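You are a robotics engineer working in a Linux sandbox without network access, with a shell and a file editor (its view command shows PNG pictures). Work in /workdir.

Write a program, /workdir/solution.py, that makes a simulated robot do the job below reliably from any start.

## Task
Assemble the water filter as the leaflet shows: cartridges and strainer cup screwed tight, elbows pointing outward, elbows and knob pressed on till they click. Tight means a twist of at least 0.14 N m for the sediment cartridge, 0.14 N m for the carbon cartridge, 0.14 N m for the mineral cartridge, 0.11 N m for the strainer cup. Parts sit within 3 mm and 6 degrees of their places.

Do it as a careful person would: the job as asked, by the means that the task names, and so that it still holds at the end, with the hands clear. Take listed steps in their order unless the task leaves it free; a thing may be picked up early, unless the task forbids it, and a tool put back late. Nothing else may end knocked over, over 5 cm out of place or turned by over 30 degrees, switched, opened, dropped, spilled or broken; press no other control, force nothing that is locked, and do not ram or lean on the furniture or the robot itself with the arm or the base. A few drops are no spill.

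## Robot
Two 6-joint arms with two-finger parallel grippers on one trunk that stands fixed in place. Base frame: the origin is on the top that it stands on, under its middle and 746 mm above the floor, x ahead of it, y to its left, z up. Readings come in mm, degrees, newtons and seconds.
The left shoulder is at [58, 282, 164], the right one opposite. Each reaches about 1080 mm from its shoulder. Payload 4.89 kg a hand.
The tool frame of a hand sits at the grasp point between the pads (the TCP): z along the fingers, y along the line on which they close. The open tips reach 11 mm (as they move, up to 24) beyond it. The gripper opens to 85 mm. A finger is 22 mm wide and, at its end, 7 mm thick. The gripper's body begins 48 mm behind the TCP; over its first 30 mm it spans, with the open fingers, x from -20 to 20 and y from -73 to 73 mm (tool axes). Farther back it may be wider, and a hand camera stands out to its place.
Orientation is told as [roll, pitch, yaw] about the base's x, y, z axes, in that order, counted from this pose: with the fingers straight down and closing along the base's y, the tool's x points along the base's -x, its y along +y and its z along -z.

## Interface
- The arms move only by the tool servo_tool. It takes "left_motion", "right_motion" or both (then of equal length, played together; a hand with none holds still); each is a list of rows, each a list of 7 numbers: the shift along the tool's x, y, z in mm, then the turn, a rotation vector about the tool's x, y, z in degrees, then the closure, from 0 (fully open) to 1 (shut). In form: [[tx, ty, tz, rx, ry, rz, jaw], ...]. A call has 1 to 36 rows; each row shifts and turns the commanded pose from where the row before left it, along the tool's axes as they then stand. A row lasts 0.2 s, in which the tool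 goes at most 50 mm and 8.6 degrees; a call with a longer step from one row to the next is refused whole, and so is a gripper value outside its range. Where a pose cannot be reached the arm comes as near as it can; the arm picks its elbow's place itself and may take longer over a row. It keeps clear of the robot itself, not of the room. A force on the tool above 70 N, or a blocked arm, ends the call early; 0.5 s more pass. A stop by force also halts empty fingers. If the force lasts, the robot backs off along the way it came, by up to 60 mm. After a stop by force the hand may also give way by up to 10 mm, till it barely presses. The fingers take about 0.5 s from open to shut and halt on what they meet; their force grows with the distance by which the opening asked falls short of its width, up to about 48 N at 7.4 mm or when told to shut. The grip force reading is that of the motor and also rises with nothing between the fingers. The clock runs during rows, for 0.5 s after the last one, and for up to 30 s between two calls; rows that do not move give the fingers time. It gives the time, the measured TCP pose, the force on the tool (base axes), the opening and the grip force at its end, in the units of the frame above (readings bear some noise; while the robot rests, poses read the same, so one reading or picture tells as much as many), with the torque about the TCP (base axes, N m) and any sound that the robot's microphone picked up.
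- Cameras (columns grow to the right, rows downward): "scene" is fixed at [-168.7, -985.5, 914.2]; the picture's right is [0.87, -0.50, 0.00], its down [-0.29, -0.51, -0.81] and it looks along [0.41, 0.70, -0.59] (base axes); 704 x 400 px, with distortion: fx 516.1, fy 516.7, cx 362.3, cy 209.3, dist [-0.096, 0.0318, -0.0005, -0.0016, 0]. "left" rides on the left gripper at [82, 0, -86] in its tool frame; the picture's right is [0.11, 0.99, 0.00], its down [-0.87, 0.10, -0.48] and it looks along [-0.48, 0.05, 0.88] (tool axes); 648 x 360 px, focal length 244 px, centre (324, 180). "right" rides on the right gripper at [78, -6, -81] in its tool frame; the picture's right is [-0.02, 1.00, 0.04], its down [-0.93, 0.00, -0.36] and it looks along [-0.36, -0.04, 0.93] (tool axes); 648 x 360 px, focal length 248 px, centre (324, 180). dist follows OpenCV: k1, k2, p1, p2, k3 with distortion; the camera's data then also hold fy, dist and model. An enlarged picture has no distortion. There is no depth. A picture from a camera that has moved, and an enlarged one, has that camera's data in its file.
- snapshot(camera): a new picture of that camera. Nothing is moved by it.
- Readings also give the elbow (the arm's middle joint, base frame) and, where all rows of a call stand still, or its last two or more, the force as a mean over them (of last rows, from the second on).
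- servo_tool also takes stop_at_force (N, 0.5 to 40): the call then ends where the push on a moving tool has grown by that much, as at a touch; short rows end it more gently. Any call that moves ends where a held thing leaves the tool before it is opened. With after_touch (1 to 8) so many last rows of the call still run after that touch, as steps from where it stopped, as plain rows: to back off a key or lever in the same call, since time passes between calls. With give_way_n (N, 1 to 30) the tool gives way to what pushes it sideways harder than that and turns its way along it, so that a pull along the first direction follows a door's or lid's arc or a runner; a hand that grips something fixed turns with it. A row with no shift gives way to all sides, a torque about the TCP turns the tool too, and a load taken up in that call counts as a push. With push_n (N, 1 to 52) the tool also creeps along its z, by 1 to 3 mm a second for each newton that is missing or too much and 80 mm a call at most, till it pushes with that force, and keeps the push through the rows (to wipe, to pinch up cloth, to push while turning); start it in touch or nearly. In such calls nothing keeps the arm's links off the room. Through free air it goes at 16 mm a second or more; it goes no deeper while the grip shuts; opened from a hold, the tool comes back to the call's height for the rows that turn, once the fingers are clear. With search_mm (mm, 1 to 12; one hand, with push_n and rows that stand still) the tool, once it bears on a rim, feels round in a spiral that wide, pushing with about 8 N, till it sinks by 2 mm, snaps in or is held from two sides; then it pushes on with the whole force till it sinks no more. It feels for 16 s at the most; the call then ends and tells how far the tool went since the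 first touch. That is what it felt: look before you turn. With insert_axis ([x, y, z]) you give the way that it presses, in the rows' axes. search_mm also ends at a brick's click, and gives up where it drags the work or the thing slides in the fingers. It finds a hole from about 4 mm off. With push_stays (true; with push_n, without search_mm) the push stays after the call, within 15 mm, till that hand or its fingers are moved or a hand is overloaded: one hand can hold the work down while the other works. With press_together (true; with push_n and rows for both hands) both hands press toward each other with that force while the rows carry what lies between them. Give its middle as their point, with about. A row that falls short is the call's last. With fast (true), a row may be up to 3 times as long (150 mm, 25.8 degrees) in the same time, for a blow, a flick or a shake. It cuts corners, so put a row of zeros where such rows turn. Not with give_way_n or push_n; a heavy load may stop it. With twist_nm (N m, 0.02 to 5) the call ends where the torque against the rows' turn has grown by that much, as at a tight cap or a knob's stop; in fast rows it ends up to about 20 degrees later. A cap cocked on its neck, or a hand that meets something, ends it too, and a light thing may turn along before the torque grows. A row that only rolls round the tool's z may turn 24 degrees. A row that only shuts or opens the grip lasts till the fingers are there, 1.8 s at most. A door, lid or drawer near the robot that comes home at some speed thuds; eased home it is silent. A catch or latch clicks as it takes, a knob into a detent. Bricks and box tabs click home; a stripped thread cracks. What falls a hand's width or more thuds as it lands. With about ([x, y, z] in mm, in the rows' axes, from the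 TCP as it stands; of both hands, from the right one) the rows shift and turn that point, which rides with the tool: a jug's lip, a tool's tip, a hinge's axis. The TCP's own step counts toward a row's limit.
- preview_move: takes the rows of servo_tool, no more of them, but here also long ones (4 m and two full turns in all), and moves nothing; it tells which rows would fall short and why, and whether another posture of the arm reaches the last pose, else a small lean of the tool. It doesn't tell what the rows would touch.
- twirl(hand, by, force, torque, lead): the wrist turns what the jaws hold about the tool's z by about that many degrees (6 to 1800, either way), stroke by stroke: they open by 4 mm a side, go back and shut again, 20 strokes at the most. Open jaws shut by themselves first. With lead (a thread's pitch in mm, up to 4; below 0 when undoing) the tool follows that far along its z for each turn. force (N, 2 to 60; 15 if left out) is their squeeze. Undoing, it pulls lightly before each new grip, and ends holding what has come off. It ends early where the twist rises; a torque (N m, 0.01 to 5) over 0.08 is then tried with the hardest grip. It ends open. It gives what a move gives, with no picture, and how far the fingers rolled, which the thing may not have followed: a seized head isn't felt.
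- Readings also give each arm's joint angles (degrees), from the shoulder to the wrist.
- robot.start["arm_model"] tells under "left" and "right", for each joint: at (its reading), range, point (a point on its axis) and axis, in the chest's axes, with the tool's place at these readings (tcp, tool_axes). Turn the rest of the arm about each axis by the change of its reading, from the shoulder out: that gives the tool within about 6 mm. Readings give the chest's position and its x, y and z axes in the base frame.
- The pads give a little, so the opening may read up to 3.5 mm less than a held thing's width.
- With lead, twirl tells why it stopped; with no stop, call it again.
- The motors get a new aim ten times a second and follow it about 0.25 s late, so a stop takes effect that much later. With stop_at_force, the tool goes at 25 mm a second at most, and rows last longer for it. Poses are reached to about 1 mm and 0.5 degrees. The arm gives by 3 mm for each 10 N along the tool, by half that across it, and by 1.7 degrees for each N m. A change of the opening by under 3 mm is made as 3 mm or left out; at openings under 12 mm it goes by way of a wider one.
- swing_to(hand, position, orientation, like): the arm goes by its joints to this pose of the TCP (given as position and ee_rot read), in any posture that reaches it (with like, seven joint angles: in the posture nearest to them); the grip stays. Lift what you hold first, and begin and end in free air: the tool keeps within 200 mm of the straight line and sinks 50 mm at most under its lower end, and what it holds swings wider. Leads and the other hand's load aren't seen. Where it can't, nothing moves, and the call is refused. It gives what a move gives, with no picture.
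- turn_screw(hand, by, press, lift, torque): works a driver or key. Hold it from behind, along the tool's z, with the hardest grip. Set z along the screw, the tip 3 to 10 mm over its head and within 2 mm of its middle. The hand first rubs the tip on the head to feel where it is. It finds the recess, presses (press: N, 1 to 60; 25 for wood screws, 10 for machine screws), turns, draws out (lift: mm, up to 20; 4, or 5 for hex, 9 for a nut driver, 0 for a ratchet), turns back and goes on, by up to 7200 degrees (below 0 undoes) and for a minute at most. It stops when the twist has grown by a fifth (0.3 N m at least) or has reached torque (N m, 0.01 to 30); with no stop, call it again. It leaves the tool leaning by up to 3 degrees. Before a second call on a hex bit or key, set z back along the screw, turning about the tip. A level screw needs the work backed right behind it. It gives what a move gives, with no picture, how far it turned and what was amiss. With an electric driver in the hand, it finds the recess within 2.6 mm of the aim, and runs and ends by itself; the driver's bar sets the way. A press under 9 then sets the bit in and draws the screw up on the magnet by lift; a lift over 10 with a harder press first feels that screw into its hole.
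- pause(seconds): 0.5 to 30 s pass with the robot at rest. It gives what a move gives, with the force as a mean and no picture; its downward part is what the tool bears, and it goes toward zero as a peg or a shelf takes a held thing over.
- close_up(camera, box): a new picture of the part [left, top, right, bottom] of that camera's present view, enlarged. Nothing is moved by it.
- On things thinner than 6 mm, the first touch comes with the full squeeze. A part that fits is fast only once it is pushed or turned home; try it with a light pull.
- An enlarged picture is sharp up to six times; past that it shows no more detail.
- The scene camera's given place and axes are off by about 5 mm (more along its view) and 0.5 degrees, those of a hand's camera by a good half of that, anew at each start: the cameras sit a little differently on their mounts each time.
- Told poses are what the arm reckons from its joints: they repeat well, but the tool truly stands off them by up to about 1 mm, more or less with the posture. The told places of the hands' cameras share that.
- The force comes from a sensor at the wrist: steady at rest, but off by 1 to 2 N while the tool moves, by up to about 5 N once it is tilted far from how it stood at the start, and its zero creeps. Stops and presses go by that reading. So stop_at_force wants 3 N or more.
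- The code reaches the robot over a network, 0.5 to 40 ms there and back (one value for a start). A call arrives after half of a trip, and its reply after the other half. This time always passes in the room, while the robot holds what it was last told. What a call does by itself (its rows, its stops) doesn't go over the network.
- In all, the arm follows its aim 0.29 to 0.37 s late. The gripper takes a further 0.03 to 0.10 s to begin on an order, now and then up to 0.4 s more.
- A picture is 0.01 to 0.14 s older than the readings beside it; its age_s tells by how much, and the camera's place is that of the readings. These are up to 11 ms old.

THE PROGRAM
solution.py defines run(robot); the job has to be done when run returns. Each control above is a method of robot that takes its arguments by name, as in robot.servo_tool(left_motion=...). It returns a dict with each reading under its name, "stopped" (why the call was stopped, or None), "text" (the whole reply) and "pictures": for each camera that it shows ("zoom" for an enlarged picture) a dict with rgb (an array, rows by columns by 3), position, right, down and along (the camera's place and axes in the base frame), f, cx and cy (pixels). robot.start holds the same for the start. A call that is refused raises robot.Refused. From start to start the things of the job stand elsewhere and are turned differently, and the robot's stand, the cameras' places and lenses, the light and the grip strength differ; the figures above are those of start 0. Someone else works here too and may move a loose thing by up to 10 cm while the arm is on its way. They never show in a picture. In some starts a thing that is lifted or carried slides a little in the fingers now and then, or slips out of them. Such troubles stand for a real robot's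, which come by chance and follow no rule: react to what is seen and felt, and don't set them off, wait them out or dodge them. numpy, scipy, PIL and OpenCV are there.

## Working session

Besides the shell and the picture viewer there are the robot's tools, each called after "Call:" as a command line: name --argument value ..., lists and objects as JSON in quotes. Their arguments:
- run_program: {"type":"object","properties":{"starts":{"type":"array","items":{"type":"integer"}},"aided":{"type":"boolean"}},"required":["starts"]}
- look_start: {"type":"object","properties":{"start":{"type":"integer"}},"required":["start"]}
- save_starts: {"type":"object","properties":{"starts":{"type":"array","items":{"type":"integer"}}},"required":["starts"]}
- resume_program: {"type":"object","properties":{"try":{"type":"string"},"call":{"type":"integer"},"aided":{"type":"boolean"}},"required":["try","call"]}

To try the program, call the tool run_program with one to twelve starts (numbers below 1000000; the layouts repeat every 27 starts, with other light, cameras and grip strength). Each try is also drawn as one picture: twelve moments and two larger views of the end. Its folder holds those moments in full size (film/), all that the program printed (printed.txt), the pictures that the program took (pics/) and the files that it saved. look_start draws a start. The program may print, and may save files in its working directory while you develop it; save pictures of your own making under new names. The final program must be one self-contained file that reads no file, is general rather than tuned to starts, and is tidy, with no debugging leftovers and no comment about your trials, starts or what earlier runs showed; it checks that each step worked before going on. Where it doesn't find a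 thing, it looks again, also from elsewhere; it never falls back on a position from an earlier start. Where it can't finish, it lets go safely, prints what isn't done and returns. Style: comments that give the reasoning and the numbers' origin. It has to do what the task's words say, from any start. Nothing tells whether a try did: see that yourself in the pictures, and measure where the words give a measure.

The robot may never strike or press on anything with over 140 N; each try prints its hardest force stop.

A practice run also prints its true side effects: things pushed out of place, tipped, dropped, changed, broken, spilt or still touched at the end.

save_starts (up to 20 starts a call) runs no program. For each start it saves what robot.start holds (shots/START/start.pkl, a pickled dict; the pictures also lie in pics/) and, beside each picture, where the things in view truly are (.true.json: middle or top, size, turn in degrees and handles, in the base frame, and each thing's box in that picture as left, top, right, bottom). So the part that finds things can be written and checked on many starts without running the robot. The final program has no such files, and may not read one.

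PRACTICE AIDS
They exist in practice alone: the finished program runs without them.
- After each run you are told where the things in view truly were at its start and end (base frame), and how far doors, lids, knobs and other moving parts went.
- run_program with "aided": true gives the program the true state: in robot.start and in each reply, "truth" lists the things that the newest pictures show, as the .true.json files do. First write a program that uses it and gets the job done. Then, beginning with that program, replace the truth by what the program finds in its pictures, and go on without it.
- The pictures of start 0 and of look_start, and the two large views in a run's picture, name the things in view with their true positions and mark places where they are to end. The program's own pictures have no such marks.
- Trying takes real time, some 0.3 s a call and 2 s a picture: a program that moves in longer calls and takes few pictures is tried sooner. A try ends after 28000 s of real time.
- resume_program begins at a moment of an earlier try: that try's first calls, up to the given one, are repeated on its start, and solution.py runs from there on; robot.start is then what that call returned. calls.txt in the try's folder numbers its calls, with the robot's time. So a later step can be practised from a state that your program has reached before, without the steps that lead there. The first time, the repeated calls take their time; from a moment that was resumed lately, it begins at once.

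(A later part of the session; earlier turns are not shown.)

```bash
cd /workdir && cat src/50_plan.py
```

```text
# ---------------------------------------------------------------------------
# Grips
# ---------------------------------------------------------------------------

HOVER = 65.0  # how far back along the fingers a hand waits and looks before it closes in
LIFT = 30.0  # loads rise and sink this far straight up and down
LEAST_GAP = 1.3  # the arm's and the cameras' errors together
LEAST_BITE = 3.0  # a round part that is caught nearer to the pads' edge shoots out
STANDING, LYING = 0, 90  # leans of a part


def within_pad(from_tips):
    """How far inside the outline of a pad (22 by 38 mm) these points lie, seen along the tool's y."""
    return np.minimum(11 - np.abs(from_tips[:, 0]), 19 - np.abs(from_tips[:, 2] + 19))


class Grip:
    """A way to hold a thing: `hold` is its frame in the tool's. The fingers come up to it with
    `slack` on each side of its width."""

    def __init__(self, hold, width, slack, is_sure=True):
        self.hold, self.width, self.is_sure = hold, width, is_sure
        self.opening = min(width + 2 * slack, FULL_OPENING)

    def tool(self, frame, back=0.0):
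        """The tool's pose for the part in this frame, drawn back along the fingers."""
        return frame @ inverse(self.hold) @ pose(place=-back * Z)

    def narrowed(self):
        """To let go of a part on the crowded manifold, the fingers open by 3 mm a side only."""
        return Grip(self.hold, self.width, 3)

    def passes_over(self, thing, room):
        """Whether the open hand gets into this grip without touching the part."""
        part, gripper = Obstacles(thing.moved_to(self.hold).solids()), room.gripper(self.opening)
        return all(part.gap(gripper - [0, 0, back, 0]) > LEAST_GAP for back in (0, 12, 30))

    def fits_in(self, room, frame, gap=LEAST_GAP):
        """Whether there is room to come, close and lift; or, backward, to set down and leave."""
        stations = ([(self.tool(frame), self.width)]
                    + [(self.tool(frame, back), self.opening) for back in (0, HOVER, 12, 32)]
                    + [(shifted(self.tool(frame), up * Z), self.width) for up in (LIFT, LIFT / 2)])
        return all(room.gap_at(*station) >= gap for station in stations)


def pinch(thing, turn, point, inset, slack):
    """The grip whose fingertips reach `inset` beyond this point of the part. It isn't sure if a
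    collar or spout is only just caught or only just missed."""
    from_tips = (thing.scale * (thing.shape.surface - point)) @ turn - inset * Z
    inner, pinched, outer = (np.r_[0, from_tips[within_pad(from_tips) > depth, 1]]
                             for depth in (1, -1, -3))
    width = np.ptp(pinched)
    centring = [0, -(pinched.min() + pinched.max()) / 2, tip_reach(width) - inset]
    return Grip(pose(turn.T, centring - thing.scale * point @ turn), width, slack,
                is_sure=np.ptp(outer) - np.ptp(inner) < 3)


def grip_turn(roll, lean, flip):
    """The tool's axes in a part's: it closes across the part's axis, along its x turned by roll,
    and leans from pointing at the part's foot."""
    return rot(Z, roll) @ rot(X, lean) @ rot(Z, flip) @ DOWN


def top_grips(thing, slack):
    """Grips from straight above, as mounting wants them. An elbow is taken by its back and the end
    of its spout: only so does the hand fit beside the cartridges."""
    part = thing.shape
    for roll in range(0, 360, 15 if part.spout is None else 180):
        yield pinch(thing, grip_turn(roll, 0, 90), part.grip_heights[0] * Z, part.inset, slack)


def slanted_grips(thing, slack, lean):
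    """All other grips, best first, for a part that is to be set down at this lean. The hand
    should slant about as far one way when it takes it as the other way when it sets it down."""
    part, ground, options = thing.shape, thing.surface()[:, 2].min(), []
    rolls = range(0, 180, 15) if part.spout is None else (-8, 0, 8, 90)
    angles = itertools.product(rolls, np.arange(-180, 180, 7.5), (90, -90))
    ways = [(turn, height * Z, rank) for turn in itertools.starmap(grip_turn, angles)
            for rank, height in enumerate(part.grip_heights)]
    if part.height() * thing.scale < FULL_OPENING - 2 * slack:
        # End to end; the flat ends also hold off centre, which keeps the pads off a board's edge.
        turns = [rot(Z, roll) @ rot(X, flip) for roll in range(0, 360, 15) for flip in (90, -90)]
        ways += [(turn, part.height() / 2 * Z + aside * turn[:, 0], 3)
                 for turn in turns for aside in (0, 5, -5)]
    upright_flanks = (part.flanks[:, 5] > 0.9) & (np.abs(part.flanks[:, 7]) < 0.1)
    for turn, point, rank in ways:
        across, closing, pointing = (thing.frame[:3, :3] @ turn).T
        skew, slant = abs(angle_between(closing, Z) - 90), angle_between(pointing, -Z)
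        slant_after = angle_between(turn[:, 2], -upward(part, turn[:, 2], lean))
        if skew > 40 or max(slant, slant_after) > 70:
            continue
        # The fingertips' lowest corner stays 2 mm above what the part rests on.
        spare = thing.at(point)[2] - ground - 2 - 11 * abs(across[2]) - 20 * abs(closing[2])
        axis = thing.scale * (part.flanks[upright_flanks, :3] - point) @ turn
        for inset in np.arange(min(part.inset, spare / abs(pointing[2])), -8, -3):
            bite = min(within_pad(axis - inset * Z).max(), 8)
            if part.spout is not None and abs(turn[0, 1]) > 0.9 and point[2] > 14:
                spout_end = thing.scale * (SPOUT_END - point) @ turn - inset * Z
                bite = min(bite, within_pad(spout_end[None])[0] + 2)  # a flat end needs less
            if bite > max(LEAST_BITE, slack - 1.5):
                cost = skew / 12 + (slant ** 2 + slant_after ** 2) / 900 + 0.5 * rank - 0.5 * bite
                options.append((cost - 0.01 * inset, turn, point, inset))
    grips = (pinch(thing, *option, slack) for _, *option in sorted(options, key=lambda o: o[0]))
    return (grip for grip in grips if grip.is_sure)


def shoves(thing, direction):
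    """Ways to set the shut fingers behind a part so as to push it, the lowest first."""
    points, middle = thing.surface(), thing.middle()
    for height in np.arange(points[:, 2].min() + 3, points[:, 2].max() - 5, 3):
        for yaw, half_depth in ((180, 11), (90, 13), (-90, 13), (0, 11)):
            met = (points[:, 2] > height - 3) & (np.abs((points - middle) @ np.cross(Z, direction)) < 18)
            behind = ((middle - points[met]) @ direction).max(initial=0) + half_depth + 2.5
            place = np.r_[(middle - behind * direction)[:2], height + tip_reach(0)]
            tool = pose(rot(Z, heading(direction) + yaw) @ DOWN, place)
            yield Grip(inverse(tool) @ thing.frame, 0, 0)


def upward(part, pointing, lean):
    """What is up, in the part's axes, once fingers that point this way have set it down."""
    if lean == STANDING:
        return Z
    if part.spout is None:
        return unit(-pointing * [1, 1, 0] + 1e-6 * X)
    return min(ELBOW_SIDES, key=lambda rest: rest[2] @ pointing)[2]


# ---------------------------------------------------------------------------
# Choosing a hand, a grip and a place
# ---------------------------------------------------------------------------

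class Move:
    """A hand takes a thing with a grip and brings it into the frame `goal`. By its kind, it is to
    "mount" it there, to "put" it down, or to "slide" it there. The other arm meanwhile rests with
    its first joint at `swivel`."""

    def __init__(self, kind, thing, stance, grip, goal):
        self.kind, self.thing, self.grip, self.goal = kind, thing, grip, goal
        self.hand, self.swivel = stance


class Planner:
    """Finds the next move for one part. Only a part that stands can be taken from above and
    mounted, so any other is first stood up on a free place, or laid where that can be done."""

    def __init__(self, table, lenses, part):
        self.table, self.lenses, self.part = table, lenses, part
        self.rooms, self.outlooks, self.dead_ends = {}, {}, collections.Counter()
        self.deadline = math.inf
        near = "left" if table.things[part].middle()[1] > 0 else "right"
        self.stances = [(hand, swivel) for swivel in (0, 35, -60) for hand in (near, OTHER[near])]

    def places(self):
        return {hand: list(itertools.islice(self.free_places(hand), 8)) for hand in HANDS}

    def room(self, stance, margin):
        if time.process_time() > self.deadline:
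            raise TimeoutError
        if (stance, margin) not in self.rooms:
            self.rooms[stance, margin] = Room(stance[0], self.table.obstacles(self.part, margin),
                                              self.lenses, resting_joints(stance[1]))
        return self.rooms[stance, margin]

    def free_places(self, hand):
        """Places on the bare table, roomy and near ones first, out of the shoulders' swing."""
        table = self.table
        places = lattice(np.arange(200, 620, 20), SIDE[hand] * np.arange(-100, 521, 20),
                         [table.height()])
        things, walls = Obstacles(table.solids(self.part) + mast()), Obstacles(table.walls())
        clear = np.minimum(things.distances(places + 5 * Z).min(axis=0),
                           walls.distances(places).min(axis=0) - 120)
        way = np.linalg.norm(places - table.things[self.part].middle(), axis=1)
        from_root = np.linalg.norm((places @ MIRROR[hand] - ARM_ROOT)[:, :2], axis=1)
        worth = np.where((clear > 42) & (from_root > 265), np.minimum(clear, 100) - way / 10, -FAR)
        while worth.max() > -FAR:
            place = places[worth.argmax()]
            yield place
            worth[np.linalg.norm(places - place, axis=1) < 70] = -FAR

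    def placings(self, thing, stance, grip, lean):
        """Frames in which a part so held can be set down at this lean, the least turned first."""
        up, room = upward(self.part, grip.hold[2, :3], lean), self.room(stance, 8)
        hand = room.gripper(grip.opening)
        lowest = (carry(inverse(grip.hold), hand[:, :3]) @ up - hand[:, 3]).min()
        if lowest < thing.scale * (self.part.surface @ up).min() + LEAST_GAP:
            return
        turn = turn_onto(thing.frame[:3, :3] @ up, Z) @ thing.frame[:3, :3]
        for place in self.places[stance[0]]:
            for yaw in sorted(range(-180, 180, 30), key=abs):
                frame = shifted(thing.resting(rot(Z, yaw) @ turn), place)
                if grip.fits_in(room, frame):
                    yield frame

    def takes(self, thing, grips, stance, margin):
        room = self.room(stance, margin)
        return (grip for grip in grips
                if grip.fits_in(room, thing.frame) and grip.passes_over(thing, room))

    def seatings(self, grip, stance):
        """The frames in which a part so held can be seated. Best are those that put the camera in
        front of the manifold, where it sees most of it."""
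        seat, front = self.table.seated(self.part).frame, -self.table.things[MANIFOLD].frame[:3, 1]
        goals = [seat @ pose(rot(Z, yaw))
                 for yaw in (range(0, 360, 10) if self.part.spout is None else [0])]
        goals.sort(key=lambda goal: -grip.tool(goal)[:3, 0] @ front)
        return (goal for goal in goals if grip.narrowed().fits_in(self.room(stance, 0), goal))

    def mountings(self, thing, margin, slack):
        def roll(move):
            return np.ptp([joints_for(move.hand, move.grip.tool(frame))[5]
                           for frame in (thing.frame, move.goal)])

        for stance in self.stances:
            moves = [Move("mount", thing, stance, grip, goal)
                     for grip in self.takes(thing, top_grips(thing, slack), stance, margin)
                     for goal in itertools.islice(self.seatings(grip, stance), 1)]
            yield from filter(self.has_route, sorted(moves, key=roll))

    def leads_on(self, thing, lean):
        """Whether a part set down like this could be taken further, with room to spare."""
        key = tuple(np.round(thing.frame, 1).ravel())
        if key not in self.outlooks:
            if lean == STANDING:
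                ways = (True for stance in self.stances
                        for grip in self.takes(thing, top_grips(thing, 6), stance, 8)
                        for _ in self.seatings(grip, stance))
            else:
                ways = self.puttings(thing, 8, 6, STANDING)
            self.outlooks[key] = any(ways)
        return self.outlooks[key]

    def puttings(self, thing, margin, slack, lean):
        def hand_fits(grip):
            hand = self.room(self.stances[0], margin).gripper(grip.opening)
            return things.gap(np.c_[carry(grip.tool(thing.frame), hand[:, :3]), hand[:, 3]], 2) > 1

        things = Obstacles(self.table.obstacles(self.part, margin))
        shortlist = filter(hand_fits, slanted_grips(thing, slack, lean))  # the same for any arm
        for stance, grips in zip(self.stances, itertools.tee(shortlist, len(self.stances))):
            for grip in self.takes(thing, grips, stance, margin):
                for goal in self.placings(thing, stance, grip, lean):
                    move = Move("put", thing, stance, grip, goal)
                    if self.leads_on(squared(thing.moved_to(goal)), lean) and self.has_route(move):
                        yield move
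                        break

    def can_slide(self, thing, goal):
        """Whether the thing would meet nothing on its way but what it touches already."""
        things = Obstacles(self.table.obstacles(self.part, 2))
        gaps = [things.gap(thing.moved_to(frame).balls())
                for frame in straight(thing.frame, goal, 8, 3)]
        return min(gaps) > gaps[0] - 1.5

    def slidings(self, thing, grips, goal):
        for stance in self.stances:
            for grip in self.takes(thing, grips, stance, 0):
                if all(grip.fits_in(self.room(stance, 0), frame)
                       for frame in straight(thing.frame, goal, 12, 5)[1:]):
                    yield Move("slide", thing, stance, grip, goal)
                    break

    def nudges(self, thing):
        """Pushes that take a part away from what keeps the fingers from getting round it."""
        def is_free(thing):
            return any(any(self.takes(thing, grips, stance, 4)) for stance in self.stances[:2])

        grips = list(itertools.islice(slanted_grips(thing, 6, LYING), 40))
        distances = () if is_free(thing) else (25, 45, 80, 140)
        for distance, direction in itertools.product(distances, spokes(16)):
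            freed = thing.moved_to(shifted(thing.frame, distance * direction))
            if self.can_slide(thing, freed.frame) and is_free(freed):
                yield from self.slidings(thing, list(shoves(thing, direction)), freed.frame)

    def has_route(self, move):
        """Whether the hand finds its way from its rest to the part, on with it, and back. A search
        that fails takes long, so after two the hand is written off for this errand."""
        grip, frames, stance = move.grip, (move.thing.frame, move.goal), (move.hand, move.swivel)
        errand = (stance, *(tuple(frame[:2, 3] // 50) for frame in frames))
        if self.dead_ends[errand] >= 2:
            return False
        lifted = [joints_for(move.hand, shifted(grip.tool(frame), LIFT * Z)) for frame in frames]
        waiting = [joints_for(move.hand, grip.tool(frame, HOVER)) for frame in frames]
        room = self.room(stance, 0)
        found = (any(room.routes(*lifted, grip.width, move.thing.moved_to(grip.hold).balls()))
                 and all(any(room.routes(resting_joints(), end, grip.opening)) for end in waiting))
        self.dead_ends[errand] += not found
        return found

    def moves(self):
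        """Room round the fingers counts for more than saving a move. Each kind of move gets a
        minute of thought; one that exists is mostly found within seconds."""
        thing, searches = self.table.things[self.part], []
        for margin, slack in ((4, 6), (1.5, 4), (0, 3), (-4, 2.5)):
            if margin < 0:
                searches.append(self.nudges(thing))
            if thing.lean() < 10:
                searches.append(self.mountings(thing, margin, slack))
            searches += [self.puttings(thing, margin, slack, lean) for lean in (STANDING, LYING)]
        for search in searches:
            self.deadline = time.process_time() + 60
            with contextlib.suppress(TimeoutError):
                yield from search


def leaves_room(table, lenses, frame, reserve):
    """Whether a hand gets at every port with the manifold in this frame, even if the work should
    nudge it by `reserve` toward the robot's post."""
    trial, frame = Table(), shifted(frame, -reserve * unit(frame[:3, 3] * [1, 1, 0]))
    trial.things = {shape: thing for shape, thing in table.things.items() if shape is LEAFLET}
    trial.mounted, trial.surveyed = list(PARTS), True
    trial.note(table.things[MANIFOLD].moved_to(frame))
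    while trial.mounted:
        planner = Planner(trial, lenses, trial.mounted.pop())
        thing = trial.things.pop(planner.part)
        if not any(any(planner.takes(thing, top_grips(thing, 3), stance, 0))
                   for stance in planner.stances):
            return False
    return True


def manifold_slides(table, lenses):
    """Moves that make room by drawing the manifold a little way by one of its studs. It stays well
    within the 50 mm by which a thing may end out of place."""
    base, planner, handles = table.things[MANIFOLD], Planner(table, lenses, MANIFOLD), []
    for x, y, radius, *_ in STUDS:
        stud, width = base.at((x, y, DECK + DISC)), 2 * radius * base.scale
        tools = [pose(rot(Z, yaw) @ DOWN, stud + (2.5 + tip_reach(width)) * Z)
                 for yaw in sorted(range(0, 360, 30), key=lambda yaw: abs(yaw - 180))]
        grips = [Grip(inverse(tool) @ base.frame, width, 5) for tool in tools]
        if any(any(planner.takes(base, grips, stance, 0)) for stance in planner.stances):
            handles.append((stud, grips))
    for distance, (stud, grips), way in itertools.product(range(10, 66, 5), handles, spokes(24)):
        # Drawn off its middle it also turns, against the friction of its corners, 150 mm out.
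        lever = (stud - base.frame[:3, 3]) * [1, 1, 0]
        yaw = np.degrees(distance * np.cross(lever, way)[2] / (150 ** 2 + lever @ lever))
        goal = shifted(turned(base.frame, rot(Z, yaw), stud), distance * way)
        if (np.linalg.norm(goal[:3, 3] - base.frame[:3, 3]) < 42 and planner.can_slide(base, goal)
                and leaves_room(table, lenses, goal, 8)):
            yield from planner.slidings(base, grips, goal)
```

```bash
cd /workdir && cat src/70_look.py; cat src/90_job.py
```

```text
# ---------------------------------------------------------------------------
# Looking
# ---------------------------------------------------------------------------

WORK_AREA = np.array([(60, -260), (560, 340)])  # where the manifold is looked for: between the arms
# Camera places from the thing looked at, with the hand's yaw; for the left hand.
ROUND_MANIFOLD = [((0, 0, 300), -90), ((0, 150, 300), -20), ((-110, 0, 300), 10), ((60, 0, 330), 90)]
ROUND_AREA = [((40, -210, 420), 80), ((170, 30, 420), 80), ((10, 0, 450), 80)]


def around(thing, margin):
    """Points that a picture has to take in, to show the thing with a margin."""
    return (thing.at(thing.shape.edges[::3, :3])[:, None] + margin * np.r_[spokes(4), [Z, -Z]]).reshape(-1, 3)


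class Lookout:
    """Keeps the table up to date with the hands' cameras. The scene camera is of little use: it is
    far off, and often an arm stands in its way."""

    def __init__(self, pilot):
        self.pilot, self.table, self.calibrated = pilot, pilot.table, set()
        self.dice = np.random.default_rng(0)

    def tour(self, hand, target, stations):
        """Stops at each of the stations that the hand can reach."""
        self.pilot.make_way_for(hand)
        for eye, yaw in stations:
            if self.pilot.aim(hand, target + MIRROR[hand] @ eye, target, SIDE[hand] * yaw):
                yield

    def find_manifold(self):
        middle, turns = np.r_[WORK_AREA.mean(axis=0), 0], [rot(Z, yaw) for yaw in range(0, 360, 4)]
        spots = lattice(*(np.arange(low + 70, high - 70, 7) for low, high in WORK_AREA.T), [-5])
        known = self.table.things.get(MANIFOLD)
        for hand in HANDS:
            for _ in self.tour(hand, middle, [((-20, 0, 450), 0), ((60, 90, 430), 60)]):
                views = [self.pilot.photograph(hand, lattice(*WORK_AREA.T, [0]), 1.2)]
                guesses = [guess for scale in ([known.scale] if known else (0.95, 1.04))
                           for guess in candidates(Thing(MANIFOLD, pose(), scale), turns, spots, views, 7, 5)]
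                if known:
                    guesses = [known] + [guess.moved_to(shifted(guess.frame, (known.frame[2, 3] + 5) * Z)) for guess in guesses]
                sighting = best_fit(guesses, views, (5, 5, 0, 0, 0, 3, 0 if known else 0.03), COARSE)
                if sighting.quality > (SEEN if self.table.mounted else 0.3):
                    self.table.note(sighting.thing)
                    return
        raise Setback("the manifold is not to be seen")

    def find_leaflet(self, hand):
        """It faces the robot from the back of the table, and tells where the wall is."""
        target, region = np.array([520, 40, 60]), np.r_[lattice([400], [-330, 430], [0]), lattice([600], [-330, 430], [270])]
        views = [self.pilot.photograph(hand, region, 1.3) for _ in self.tour(hand, target, [((-230, 0, 360), 0), ((-180, 140, 400), -20)])]
        spots = lattice(np.arange(330, 651, 10), np.arange(-260, 361, 10), [self.table.height()])
        if views:
            guesses = candidates(Thing(LEAFLET, pose(), 1), [rot(Z, yaw) for yaw in range(-120, -59, 2)], spots, views, 10, 12)
            sighting = best_fit(guesses, views, FLAT, COARSE)
            if sighting.quality > SEEN:
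                self.table.note(sighting.thing)

    def calibrate(self, hand):
        """The camera sits about 3 mm and 0.3 degrees off its told place, too much for the fits of
        this kit. Seen from several sides, the manifold shows where it truly sits."""
        base = self.table.things[MANIFOLD]
        views = [self.pilot.photograph(hand, around(base, 12), 0.55)
                 for _ in self.tour(hand, base.frame[:3, 3], ROUND_MANIFOLD + ROUND_AREA)]
        if len(views) < 3:
            raise Setback("the manifold can't be seen from enough sides")
        base = fit(base, views, (5, 5, 5, 0, 0, 3, 0.03), (5, 5, 4, 4, 3, 3, 2, 2, 1.5, 1, 1, 0.7, 0.5, 0.5), remount=True)
        self.pilot.cameras[hand].cast = colour_cast(base, views)
        self.table.note(base)
        self.calibrated.add(hand)

    def scan(self, x, y):
        """An area round this point, and views of it from three sides. The viewpoints differ a
        little from one time to the next, so that a wrong sighting does not come back."""
        hand = "left" if y > self.table.things[MANIFOLD].frame[1, 3] else "right"
        if hand not in self.calibrated:
            self.calibrate(hand)
        if LEAFLET not in self.table.things:
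            self.find_leaflet(hand)
        middle = np.r_[self.dice.uniform(-15, 15, 2) + (x, y), 0]
        area = middle[:2] + np.array([(-290, -230), (270, 230)])
        return area, [self.pilot.photograph(hand, lattice(*area.T, [0]), 0.65)
                      for _ in self.tour(hand, middle, ROUND_AREA)]

    def survey(self):
        """Finds all loose things afresh: first beside the manifold, then what is still in doubt
        where it was last, from other viewpoints and farther out."""
        table, qualities = self.table, collections.defaultdict(lambda: SEEN)
        loose = [part for part in PARTS if part not in table.mounted]
        last = {shape: table.things.pop(shape) for shape in (*loose, *BOARDS) if shape in table.things}
        table.surveyed = False
        self.find_manifold()

        def rounds():
            y = table.things[MANIFOLD].frame[1, 3]
            yield [(300, y + 225), (300, y - 225)]
            for part in loose:
                if part in last and qualities[part] < SURELY_SEEN:
                    yield [np.clip(last[part].middle()[:2], (280, -520), (400, 520))]
            yield [(360, y + 90), (360, y - 90)]
            if any(part not in table.things for part in loose):
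                yield [(380, 520), (380, -520)]

        for middles in rounds():
            # Plain parts come last, when fewer places are left for them.
            in_doubt = sorted((part for part in loose if qualities[part] < SURELY_SEEN),
                              key=lambda part: (HUES.keys().isdisjoint(part.paints), -len(part.edges)))
            if not in_doubt:
                break
            scans = [self.scan(*middle) for middle in middles]
            for shape in in_doubt + [board for board in BOARDS if qualities[board] < SURELY_SEEN]:
                sightings = [table.sight(shape, area, views) for area, views in scans if views]
                for best in sorted(sightings, key=lambda sighting: sighting.weight)[-1:]:
                    if best.quality > qualities[shape]:
                        qualities[shape] = best.quality
                        table.note(best.thing)
        table.surveyed = True

    def confirm(self, hand, guesses, freedom, grain, reaches=FINE):
        """A thing as a close-up shows it, near where it is thought to be."""
        shape = guesses[0].shape
        view = self.pilot.photograph(hand, around(guesses[0], 12), grain)
        sighting = best_fit(guesses, [view], freedom, reaches, self.table.solids(shape),
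                            retries=4, painted=False)
        if sighting.quality < SEEN:
            raise Setback(f"the {shape.name} is not where it was thought to be")
        return sighting.thing

    def inspect(self, hand, shape):
        """A last look at a thing. One view can't tell its distance, so it keeps its height."""
        freedom, grain = (FLAT, 0.37) if shape is MANIFOLD else ((4, 4, 0.1, 2, 2, 8, 0), 0.25)
        self.table.note(self.confirm(hand, [self.table.things[shape]], freedom, grain))
        return self.table.things[shape]

    def inspect_seat(self, hand, part):
        """How a part sits on the manifold. Its port centres it, so one view tells its height."""
        return self.confirm(hand, self.table.on_port(part), (0.1, 0.1, 3, 1, 1, 8, 0), 0.25, FINE[2:])

    def inspect_hold(self, hand, held):
        """How a part truly lies in the fingers. The pads centre it along y and keep it from turning
        much except about y. All is told in the tool's frame."""
        tool = self.pilot.tool(hand)
        view = self.pilot.photograph(hand, around(held.moved_to(tool @ held.frame), 8), 0.2)
        view.tool, view.blockers = pose(), [solid.placed(inverse(tool)) for solid in view.blockers]
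        steady = best_fit([held], [view], (2, 0.5, 0.3, 1.5, 4, 3, 0), retries=4, painted=False)
        downward = unit(tool[2, :3] * [-1, 0, -1])
        guesses = [held.moved_to(shifted(held.frame, way * downward)) for way in range(2, 24, 3)]
        slid = best_fit(guesses, [view], (2, 0.5, 1.5, 1.5, 6, 3, 0), retries=8, painted=False)
        sighting = slid if slid.quality > 1.3 * steady.quality else steady
        if sighting.quality < SEEN:
            raise Setback(f"the {held.shape.name} is not held as it should be")
        return sighting.thing


# ---------------------------------------------------------------------------
# The job
# ---------------------------------------------------------------------------

MOVES_PER_PART = 14


class Fitter:
    """Mounts the parts one by one. After any setback it finds out afresh how things stand."""

    def __init__(self, robot):
        self.table = Table()
        self.pilot = Pilot(robot, self.table)
        self.lookout = Lookout(self.pilot)

    def to_do(self):
        return [part for part in PARTS if part not in self.table.mounted]

    def get_clear(self):
        for hand in HANDS:
            rise = CRUISE + 10 - self.pilot.tool(hand)[2, 3]
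            if rise > 0:
                self.pilot.shift(hand, rise * Z)

    def moves(self, part):
        table, lenses = self.table, self.pilot.lenses
        if not table.mounted and not leaves_room(table, lenses, table.things[MANIFOLD].frame, 3):
            yield from manifold_slides(table, lenses)
        yield from Planner(table, lenses, part).moves()

    def advance(self, part, setbacks):
        """Makes the next move for this part. After repeated setbacks it is not the first choice."""
        if not self.table.surveyed:
            self.get_clear()
            self.lookout.survey()
        if part not in self.table.things:
            raise Setback(f"the {part.name} is not to be seen")
        moves = self.moves(part)
        favourites = list(itertools.islice(moves, max(1, 3 * setbacks - 2)))
        for move in itertools.islice(itertools.chain(reversed(favourites), moves), 30):
            with contextlib.suppress(NoWay):
                Handling(self.lookout, move).perform()
                return
        raise Setback(f"no hand gets at the {part.name}")

    def assemble(self):
        self.pilot.draw_in()
        moves, setbacks = collections.Counter(), collections.Counter()
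        while self.to_do() and max(moves.values(), default=0) < MOVES_PER_PART:
            part = self.to_do()[0]
            try:
                self.advance(part, setbacks[part])
            except Setback as setback:
                print(f"Setback: {setback}.")
                setbacks[part] += 1
                self.table.surveyed = False
            moves[part] += part not in self.table.mounted
        self.get_clear()


def run(robot):
    fitter = Fitter(robot)
    fitter.assemble()
    missing = ", ".join(part.name for part in fitter.to_do())
    print(f"Not done: {missing}." if missing else "The filter is assembled.")
```

```bash
cd /workdir && cat src/80_handle.py; cat exp/spy.py
```

```text
# ---------------------------------------------------------------------------
# Handling a part
# ---------------------------------------------------------------------------

PRESS = 54.0  # N; push fits take up to 45, and the robot stops at 70
DRAG = 25.0  # N; the bare manifold slides under about half of this
HOLD_DOWN = 12.0  # N; makes a thread catch, and keeps the loose manifold from turning along
SNUG, TIGHT = 0.1, 0.3  # N m; a free thread takes 0.03, and the task asks for at most 0.14


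class Handling:
    """Carries out one move, from reaching for the part to being clear of it again."""

    def __init__(self, lookout, move):
        self.lookout, self.pilot, self.table = lookout, lookout.pilot, lookout.table
        self.move, self.part, self.hand, self.grip = move, move.thing.shape, move.hand, move.grip
        self.held = None  # the part in the tool's frame
        self.earlier_clicks = self.pilot.clicks

    def perform(self):
        pilot, hand, grip = self.pilot, self.hand, self.grip
        pilot.make_way_for(hand, self.move.swivel)
        pilot.jaws(hand, grip.opening)
        pilot.travel(hand, grip.tool(self.table.things[self.part].frame, HOVER))
        thing = self.lookout.inspect(hand, self.part)
        # If it lies otherwise than was planned for, the move is planned anew.
        is_near = len(straight(pilot.tool(hand), grip.tool(thing.frame, HOVER), 8, 8)) == 2
        if is_near and grip.fits_in(pilot.room(hand, self.part, -4), thing.frame, gap=0):
            {"mount": self.mount, "put": self.put, "slide": self.slide}[self.move.kind](thing)

    def put(self, thing):
        with self.holding(thing), self.lifted(thing):
            self.carry_over(self.move.goal, LIFT)
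            self.held = self.lookout.inspect_hold(self.hand, self.held)
            self.lower(self.move.goal, 6)
            self.table.note(thing.moved_to(self.move.goal))

    def slide(self, thing):
        """The arm gives under the friction, so a second stroke makes up for what is left."""
        with self.holding(thing):
            for _ in range(2):
                self.pilot.line(self.hand, self.move.goal @ inverse(self.held.frame), step=2, turn=1,
                                stop_at_force=DRAG if self.part is MANIFOLD else BUMP)
        self.table.note(thing.moved_to(self.move.goal))
        self.table.surveyed = False

    def mount(self, thing):
        table, part = self.table, self.part
        if part.fastening == "screwed" or not table.is_on_port(thing):
            with self.holding(thing):
                self.grip = self.grip.narrowed()
                if not table.is_on_port(thing):
                    with self.lifted(thing):
                        self.offer()
                        self.sink()
                if part.fastening == "screwed":
                    self.screw()
        self.look_at_seat()
        if part.fastening == "pressed" and table.is_on_port(table.things[part]):
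            self.press()
            self.look_at_seat()
        _, above, angle = table.misfit(table.things[part])
        if above > 2 or angle > 5:  # the task's limits, less the error of measuring
            raise Setback(f"the {part.name} sits {above:.1f} mm high and {angle:.0f} degrees off")
        table.mounted.append(part)

    def look_at_seat(self):
        self.lookout.inspect(self.hand, MANIFOLD)
        self.table.note(self.lookout.inspect_seat(self.hand, self.part))

    def where(self):
        """The held part, in the base frame."""
        return self.held.moved_to(self.pilot.tool(self.hand) @ self.held.frame)

    def above_seat(self):
        return self.table.misfit(self.where())[1]

    def is_holding(self):
        """The pads give, so the opening may read up to 3.5 mm less than the width."""
        return -5 < self.pilot.opening(self.hand) - self.grip.width < 2.5

    def squeeze(self):
        """The thin mesh is spared the full force of the jaws."""
        reply = self.pilot.jaws(self.hand, self.grip.width - 3 if self.part is MESH else 0)
        if reply["stopped"] or not self.is_holding():
            raise Setback(f"the fingers missed the {self.part.name}")

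    @contextlib.contextmanager
    def holding(self, thing):
        """Takes hold of the thing; whatever happens then, lets go of it and backs away."""
        pilot, hand, grip = self.pilot, self.hand, self.grip
        try:
            pilot.expect_free(pilot.line(hand, grip.tool(thing.frame, HOVER - 10)))
            pilot.expect_free(pilot.line(hand, grip.tool(thing.frame), step=4, stop_at_force=BUMP))
            self.squeeze()
            hold = inverse(pilot.tool(hand)) @ thing.frame
            hold[1, 3] = grip.hold[1, 3]
            self.held = thing.moved_to(hold)
            yield
        finally:
            pilot.jaws(hand, self.grip.opening)
            pilot.shift(hand, -HOVER * pilot.tool(hand)[:3, 2], step=12)

    @contextlib.contextmanager
    def lifted(self, thing):
        """Lifts the held part. After a setback it is put back, rather than let go in the air."""
        self.pilot.expect_free(self.pilot.shift(self.hand, LIFT * Z, step=5, stop_at_force=BUMP))
        try:
            self.check_hold()
            yield
        except Setback:
            if self.is_holding():
                self.pilot.shift(self.hand, LIFT * Z, step=8)
                self.carry_over(thing.frame, LIFT)
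                self.lower(thing.frame, 20)
            raise

    def carry_over(self, frame, height):
        tool = shifted(frame @ inverse(self.held.frame), height * Z)
        self.pilot.travel(self.hand, tool, self.held)
        self.check_hold()

    def check_hold(self):
        if not self.is_holding():
            raise Setback(f"the {self.part.name} slipped out")

    def lower(self, frame, from_height):
        self.touch_down(frame @ inverse(self.held.frame), from_height)

    def touch_down(self, tool, from_height):
        """Goes to that height above this pose of the tool, then slowly on till something touches."""
        pilot, above = self.pilot, shifted(tool, from_height * Z)
        pilot.expect_free(pilot.line(self.hand, above, step=5, stop_at_force=BUMP))
        pilot.shift(self.hand, -(from_height + 3) * Z, step=1.5, stop_at_force=TOUCH)

    def offer(self):
        """Sets the part on its port. Seen from the same place, part and port share most errors."""
        on_manifold = inverse(self.table.things[MANIFOLD].frame) @ self.move.goal
        if self.part is CUP:
            self.check_mesh()
        self.carry_over(self.move.goal, 45)
        self.held = self.lookout.inspect_hold(self.hand, self.held)
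        self.table.things[self.part] = self.where()
        goal = self.lookout.inspect(self.hand, MANIFOLD).frame @ on_manifold
        self.pilot.line(self.hand, shifted(goal @ inverse(self.held.frame), 40 * Z))
        self.lower(goal, 17)

    def check_mesh(self):
        """The mesh is loose till the cup covers it, so someone may have taken it out. It shows from
        under the cup while that is still 100 mm up."""
        self.carry_over(self.move.goal, 100)
        self.table.things[CUP] = self.where()
        self.lookout.inspect(self.hand, MANIFOLD)
        self.table.mounted.remove(MESH)
        self.lookout.inspect_seat(self.hand, MESH)
        self.table.mounted.append(MESH)

    def sink(self):
        """A light push lets the chamfers guide the part in; failing that, it feels for the bore."""
        pilot, hand, entry = self.pilot, self.hand, self.part.entry * self.table.scale()
        if self.above_seat() > entry:
            pilot.follow(hand, [pilot.tool(hand)], still=10, push_n=BUMP)
        if self.above_seat() > entry:
            reply = pilot.follow(hand, [pilot.tool(hand)], push_n=BUMP, search_mm=4)
            if self.above_seat() > entry + 2 * ("held from" in reply["text"]):
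                raise Setback(f"the {self.part.name} does not go onto its port")

    def press(self):
        """The part would slide between the pads, so the shut fingertips press on its top."""
        pilot, hand = self.pilot, self.hand
        viewpoint, top = pilot.tool(hand), self.table.things[self.part].at(self.part.height() * Z)
        pilot.jaws(hand, 0)
        free_force = pilot.force(hand)[2]
        self.touch_down(pose(viewpoint[:3, :3], top + tip_reach(0) * Z), 6)
        for _ in range(14):
            missing = PRESS - (pilot.force(hand)[2] - free_force)
            if missing < 0 or pilot.clicks > self.earlier_clicks:
                break
            pilot.shift(hand, -min(2.5, 1 + missing / STIFFNESS) * Z)
        pilot.shift(hand, LIFT * Z, step=8)
        pilot.line(hand, viewpoint)
        pilot.jaws(hand, self.grip.opening)
        if pilot.clicks > self.earlier_clicks:
            self.table.clicked.add(self.part)
        if self.part not in self.table.clicked:
            raise Setback(f"the {self.part.name} does not click")

    def stroke_poses(self):
        """The tool's poses, 3 degrees apart, through the arc in which it can turn the part; and how
        many of them come before the present one. Its height suits the part all down the thread."""
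        seat, room = self.table.seated(self.part), self.pilot.room(self.hand, self.part)
        grasped = self.where().at(self.part.grip_heights[0] * Z)
        upright = self.grip.tool(pose(seat.frame[:3, :3], [*grasped[:2], seat.frame[2, 3] + 3]))
        yaw = heading(self.pilot.tool(self.hand)[:3, 0]) - heading(upright[:3, 0])

        def is_free(tool):
            return all(room.gap_at(shifted(tool, up * Z), self.grip.width + more) > LEAST_GAP
                       for up in (-3, 4) for more in (0, 7))

        back, on = (list(itertools.takewhile(is_free, (
            turned(upright, rot(Z, yaw + way * angle), grasped) for angle in range(3, 300, 3))))
            for way in (1, -1))
        return [*reversed(back), turned(upright, rot(Z, yaw), grasped), *on], len(back)

    def screw(self):
        """Strokes run quickly till the twist rises, as the seal is met; then slowly, since the arm
        stops late and the thread's end is hard."""
        pilot, hand = self.pilot, self.hand
        arc, first = self.stroke_poses()
        axis, turned_by, is_snug = self.where().at(self.part.grip_heights[0] * Z), 0, False
        while turned_by < 1500:  # the threads have about 2.2 turns, and may take one to catch
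            start, angle = pilot.tool(hand), 3 * (len(arc) - 1 - first)
            steps = spaced(0, min(angle, 36), 1) if is_snug else spaced(0, angle, 8)
            free_torque = pilot.torque(hand)[2]
            reply = pilot.follow(hand, [turned(start, rot(-Z, step), axis) for step in steps],
                                 still=0, push_n=HOLD_DOWN, twist_nm=TIGHT if is_snug else SNUG)
            # Weak jaws may slip round the part a little short of the twist that would stop them.
            if is_snug and (reply["stopped"] or pilot.torque(hand)[2] - free_torque > 0.8 * TIGHT):
                return
            is_snug |= bool(reply["stopped"])
            turned_by += max(steps[-1], 15)
            pilot.jaws(hand, self.grip.width + 7)
            roll = pilot.joints(hand)[5]
            reached = np.argmin([abs(joints_for(hand, tool)[5] - roll) for tool in arc])
            first = np.clip(len(arc) - 13, 0, reached) if is_snug else 0
            pilot.follow(hand, [pilot.tool(hand), *arc[reached:first:-2], arc[first]])
            self.squeeze()
        raise Setback(f"the {self.part.name} does not get tight")


# ---- dev logging ----
import time,pickle,traceback,builtins
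np.set_printoptions(precision=1,suppress=True,linewidth=200)
_log=open('log.txt','w');_G=dict(truth={},clock=0,n=0,pics=0,views=[],setbacks=0,t0=time.time())
def say(*a): builtins.print(*a,file=_log);_log.flush()
def print(*a):
    say('!!',_G['clock'],'#%d'%_G['n'],*a)
    if str(a[0]).startswith('Setback'):
        _G['setbacks']+=1
        if _G['setbacks']>=MAX_SETBACKS: raise KeyboardInterrupt
    else: builtins.print(*a)
def V(x): return '['+' '.join('%.1f'%v for v in x)+']'
def wrap(cls,name,before=None,after=None):
    f=getattr(cls,name)
    def g(*a,**k):
        if before: before(*a,**k)
        r=f(*a,**k)
        if after: after(r,*a,**k)
        return r
    setattr(cls,name,g)
_STD=('clock','left_','right_','chest','left j','right j','head pan')
def _call(r,s,control,**k):
    _G['n']+=1;_G['clock']=r.get('clock',_G['clock'])
    if r.get('pictures'): _G['truth'].update({t['name']:t for t in r.get('truth') or []})
    if control=='close_up':
        _G['pics']+=1;_G.setdefault('tiles',[]).append(dict({a:b for a,b in r['pictures']['zoom'].items() if a!='rgb'},i=_G['pics']-1))
    elif control=='preview_move':
        if 'fall short' in r['text']: say('    PREVIEW',r['text'][:200])
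    else:
        h='left' if 'left_motion' in k else 'right';o={a:b for a,b in k.items() if 'motion' not in a}
        say('    #%d %.0f %s n%d'%(_G['n'],r['clock'],h[0],len(k.get(h+'_motion',[]))),*['%s=%s'%(a[:4],b) for a,b in o.items()],V(r[h+'_position']),V(r[h+'_ee_rot']),'F'+V(r[h+'_contact_force']),'Mz%.2f'%r[h+'_torque'][2],'w%.1f/%.0f'%(r[h+'_gripper_width'],r[h+'_grip_force']),(r['stopped'] or '').replace('the force on the tool changed by as much as was asked','F').split('; the c')[0].split('hand)')[-1][:130],*[l[:150] for l in r['text'].split('\n') if l and not l.startswith(_STD) and l!=r['stopped'] and 'mean' not in l])
wrap(Arms,'call',after=_call)
def _photo(v,s,hand,points,grain):
    tag=[f.name for f in traceback.extract_stack() if f.name not in('g','<listcomp>','_photo','confirm')][-1]
    _G['views'].append(dict(tag=tag,hand=hand,n=_G['n'],tiles=_G.pop('tiles'),tool=v.tool.copy(),mount=v.camera.mount.copy(),cast=v.camera.cast,blockers=[vars(b) for b in v.blockers],truth=dict(_G['truth']),table={k.name:(t.frame,t.scale) for k,t in s.table.things.items()},mounted=[p.name for p in s.table.mounted],part=_G.get('part'),fits=[]))
wrap(Pilot,'photograph',after=_photo)
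def err(t):
    n={'manifold':'filter manifold','leaflet':'water filter leaflet'}.get(t.shape.name,t.shape.name);u=_G['truth'].get(n)
    s='%s %s lean%.1f'%(t.shape.name[:4],V(t.middle()),t.lean())
    if not u: return s+(' yaw%.1f s%.3f'%(heading(t.frame[:3,0]),t.scale) if t.shape not in PARTS else '')
    if t.shape in PARTS: return s+' ERR%s %.1f'%(V(t.middle()+(t.frame[:3,0]*5.4*t.scale if t.shape.spout is not None else 0)-u['centre']),t.lean()-u['tilt'])
    return s+' ERR%s yaw%.1f s%.3f/%.3f'%(V(t.at((0,96*(t.shape is LEAFLET),0))-[*u['centre'][:2],u['foot_top_z'][0]]),wrapped(heading(t.frame[:3,0])-u['yaw']),t.scale,u['size'][0]/264)
_bf=best_fit
def best_fit(guesses,*a,**k):
    guesses=list(guesses);r=_bf(guesses,*a,**k);_G['q']=r.quality;_G.setdefault('qs',[]).append('%.2f'%r.quality)
    _G['views'][-1]['fits'].append((r.thing.shape.name,guesses[0].frame,r.thing.frame,r.thing.scale,r.quality));return r
def Q(): return 'q'+','.join(_G.pop('qs',[]))+' v%d'%(len(_G['views'])-1)
def _sight(r,s,sh,*a):
    _G['qs']=['%.2f'%r.quality];q=Q()
    if r.quality>SEEN: say('  search',err(r.thing),q)
wrap(Table,'sight',after=_sight)
wrap(Lookout,'survey',after=lambda r,s:[say('  MISSING',p.name) for p in(*PARTS,*BOARDS) if p not in s.table.things])
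for _n in('find_manifold','calibrate'): wrap(Lookout,_n,after=lambda r,s,*a,_n=_n:say('  '+_n,err(s.table.things[MANIFOLD]),Q()))
wrap(Lookout,'find_leaflet',after=lambda r,s,*a:say('  leaflet',err(s.table.things[LEAFLET]) if LEAFLET in s.table.things else 'MISSING',Q()))
wrap(Lookout,'survey',before=lambda s:say('SURVEY',_G['clock'],'#%d'%_G['n'],Q()))
wrap(Lookout,'inspect',after=lambda r,s,*a:say('  inspect',err(r),Q()))
wrap(Lookout,'inspect_hold',after=lambda r,s,h,held:say('  hold',err(r.moved_to(s.pilot.tool(h)@r.frame)),'d'+V(r.frame[:3,3]-held.frame[:3,3])+V(turn_vector(r.frame[:3,:3]@held.frame[:3,:3].T)),Q()))
wrap(Lookout,'inspect_seat',after=lambda r,s,*a:say('  seat',err(r),'misfit'+V(s.table.misfit(r)),Q()))
def _perf(s):
    g,m=s.grip,s.move;t=s.table.things[s.part];_G['part']=s.part.name
    say('MOVE %.0f #%d'%(_G['clock'],_G['n']),s.part.name,m.hand,m.swivel,'mount' if m.kind=='mount' else m.kind+' %s lean %.0f'%(V(m.goal[:3,3]),angle_between(m.goal[:3,2],Z)),'slant %.0f>%.0f w%.1f/%.1f'%(angle_between(g.tool(t.frame)[:3,2],-Z),angle_between(g.tool(m.goal)[:3,2],-Z),g.width,g.opening))
wrap(Handling,'perform',before=_perf)
for _n in('offer','sink'): wrap(Handling,_n,after=lambda r,s,_n=_n:say('  %s above %.1f'%(_n,s.above_seat())))
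wrap(Handling,'stroke_poses',after=lambda r,*a:say('  arc',3*len(r[0])-3))
_run=run
def run(robot):
    try: _run(robot)
    except KeyboardInterrupt: pass
    except BaseException: say(traceback.format_exc());builtins.print('CRASH',traceback.format_exc()[-200:])
    say('END',_G['clock'],'real',round(time.time()-_G['t0']),'setbacks',_G['setbacks']);pickle.dump(_G['views'],open('views.pkl','wb'))
```

```bash
cd /workdir && cp -r src old/src_v5 && cat ed.py && awk 'length>100{print FILENAME": "FNR": "length}' src/*.py | tr '\n' ';'; cat fake.py | head -90; ls tables
```

```text
import glob
def rep(n,*pairs):
    f=glob.glob('/workdir/src/%s*.py'%n)[0] if n[:2].isdigit() else n;s=open(f).read()
    for a,b in zip(pairs[::2],pairs[1::2]):
        if isinstance(a,tuple):
            i=s.index(a[0]);j=s.index(a[1],i) if a[1] else len(s);s=s[:i]+b+s[j:]
        else:
            assert s.count(a)==1,(f,s.count(a),a);s=s.replace(a,b)
    open(f,'w').write(s)
src/15_solids.py: 81: 102;src/20_shapes.py: 20: 112;src/20_shapes.py: 22: 109;src/20_shapes.py: 43: 103;src/20_shapes.py: 48: 108;src/20_shapes.py: 60: 108;src/35_room.py: 125: 101;src/40_view.py: 147: 101;src/45_table.py: 44: 110;src/45_table.py: 54: 103;src/45_table.py: 66: 114;src/45_table.py: 72: 115;src/45_table.py: 75: 102;src/45_table.py: 86: 114;src/45_table.py: 90: 101;src/45_table.py: 91: 140;src/45_table.py: 95: 106;src/45_table.py: 101: 109;src/50_plan.py: 15: 102;src/50_plan.py: 114: 105;src/65_pilot.py: 8: 103;src/65_pilot.py: 12: 103;src/65_pilot.py: 35: 105;src/65_pilot.py: 72: 101;src/65_pilot.py: 74: 103;src/65_pilot.py: 75: 126;src/65_pilot.py: 79: 130;src/70_look.py: 9: 101;src/70_look.py: 15: 110;src/70_look.py: 41: 110;src/70_look.py: 43: 128;src/70_look.py: 44: 101;src/70_look.py: 52: 125;src/70_look.py: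 53: 139;src/70_look.py: 56: 127;src/70_look.py: 69: 123;src/70_look.py: 92: 103;src/70_look.py: 109: 103;src/70_look.py: 139: 102;src/80_handle.py: 44: 101;src/80_handle.py: 133: 101;# kinematic dry run of the whole job: fake.py layout[:seed] ...
from dev import *
S=lib('99');from sol import *
SH=shapes(S);lens={'left':np.array([82,0,-86.]),'right':np.array([78,-6,-81.])}
class Robot:
    class Refused(Exception): pass
    def __init__(s):
        s.t={h:tool_pose(h,resting_joints()) for h in HANDS};s.w={h:85. for h in HANDS};s.start=s.read();s.rows=0
        s.start['pictures']={h:dict(position=carry(s.t[h],lens[h]),right=s.t[h][:3,:3]@[0,1,0],down=s.t[h][:3,:3]@[-.9,0,-.436],along=s.t[h][:3,:3]@[-.436,0,.9],f=245,rgb=np.zeros((360,648,3))) for h in HANDS}
    def read(s):
        r=dict(stopped=None,text='')
        for h in HANDS: r.update({h+'_position':s.t[h][:3,3],h+'_ee_rot':Rotation.from_matrix(s.t[h][:3,:3]@DOWN).as_euler('xyz',degrees=True),h+'_gripper_width':s.w[h],h+'_contact_force':[0,0,0],h+'_torque':[0,0,0]})
        for h in HANDS:
            q=joints_for(h,s.t[h])
            if q is not None: r[h+'_joint angles']=np.insert(q,2,0)
        return r
    def servo_tool(s,**k):
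        h='left' if 'left_motion' in k else 'right'
        for r in k[h+'_motion']: s.t[h]=s.t[h]@pose(rot_by(np.array(r[3:6])),r[:3]);s.w[h]=85*(1-r[6]);s.rows+=1
        return s.read()
    def preview_move(s,**k): return dict(text='')
def out(x): sys.stdout.write(x);sys.stdout.flush()
S.print=lambda x:out('<%s>'%x)
def survey(s): s.table.surveyed=True
Lookout.survey=survey;Lookout.inspect=lambda s,h,sh:s.table.things[sh];Lookout.inspect_hold=lambda s,h,held:held;Lookout.inspect_seat=lambda s,h,p:s.table.seated(p)
Handling.squeeze=lambda s:s.pilot.jaws(s.hand,s.grip.width);Handling.press=Handling.sink=lambda s:None
Handling.touch_down=lambda s,tool,h:s.pilot.line(s.hand,tool)
def screw(s):
    n=3*len(s.stroke_poses()[0])-3
    if n<60: out('arc%d'%n)
Handling.screw=screw
_p=Handling.perform;G={}
def perform(s):
    m=s.move;g=m.grip;T=s.table;tl=lambda f:angle_between(g.tool(f)[:3,2],-Z);t0=time.process_time()-G['t']
    if G.get('p')!=s.part: out(' '+s.part.name[:2]+':');G['p']=s.part
    out('%s%s%s%s%s'%(m.hand[0].upper(),m.swivel or '','' if m.kind=='mount' else 'SLIDE' if m.kind=='slide' else 's' if m.goal[2,2]>.9 else 'l','' if g.opening-g.width>11 or m.kind=='slide' else '!%.1f'%((g.opening-g.width)/2),'' if t0<8 else '[%.0fs]'%t0))
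    try: _p(s)
    except NoWay: out('NOWAY');raise
    finally: G['t']=time.process_time()
Handling.perform=perform
def table(a):
    s,_,seed=a.partition(':');T=Table();T.surveyed=True
    for k,v in pickle.load(open('tables/%s.pkl'%s,'rb')).items():T.note(Thing(SH[k],*v))
    if seed:
        d=np.random.default_rng(int(seed)*100+int(s))
        for p in PARTS:
            t=T.things[p]
            for _ in range(200):
                turn=rot(Z,d.uniform(0,360))@(t.frame[:3,:3] if p.spout is None or t.lean()<5 else ELBOW_SIDES[d.integers(2)]);xy=t.middle()+d.uniform(0,100)*rot(Z,d.uniform(0,360))[0]
                on=any(Obstacles(T.things[b].solids()[:1]).distances([[*xy[:2],T.height()+5]])[0,0]<0 for b in BOARDS)
                n=t.moved_to(shifted(t.resting(turn),[*xy[:2],T.height()+on*10*T.scale()]))
                if Obstacles(T.solids(p)+mast()+feet()+T.walls()).distances(n.surface()+Z).min()>0 and xy[0]>120: T.note(n);break
    return T
if __name__=='__main__':
  for a in sys.argv[1:]:
    R=Robot();F=Fitter(R);F.table.__dict__=table(a).__dict__;F.pilot.draw_in=lambda:None
    out(a);G['t']=t0=time.process_time();F.assemble();out(' => %s %.0fs\n'%([p.name for p in F.to_do()] or 'ok',time.process_time()-t0))
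0.pkl
1.pkl
10.pkl
11.pkl
12.pkl
13.pkl
16.pkl
17.pkl
2.pkl
20.pkl
22.pkl
24.pkl
3.pkl
4.pkl
5.pkl
6.pkl
7.pkl
8.pkl
9.pkl
```

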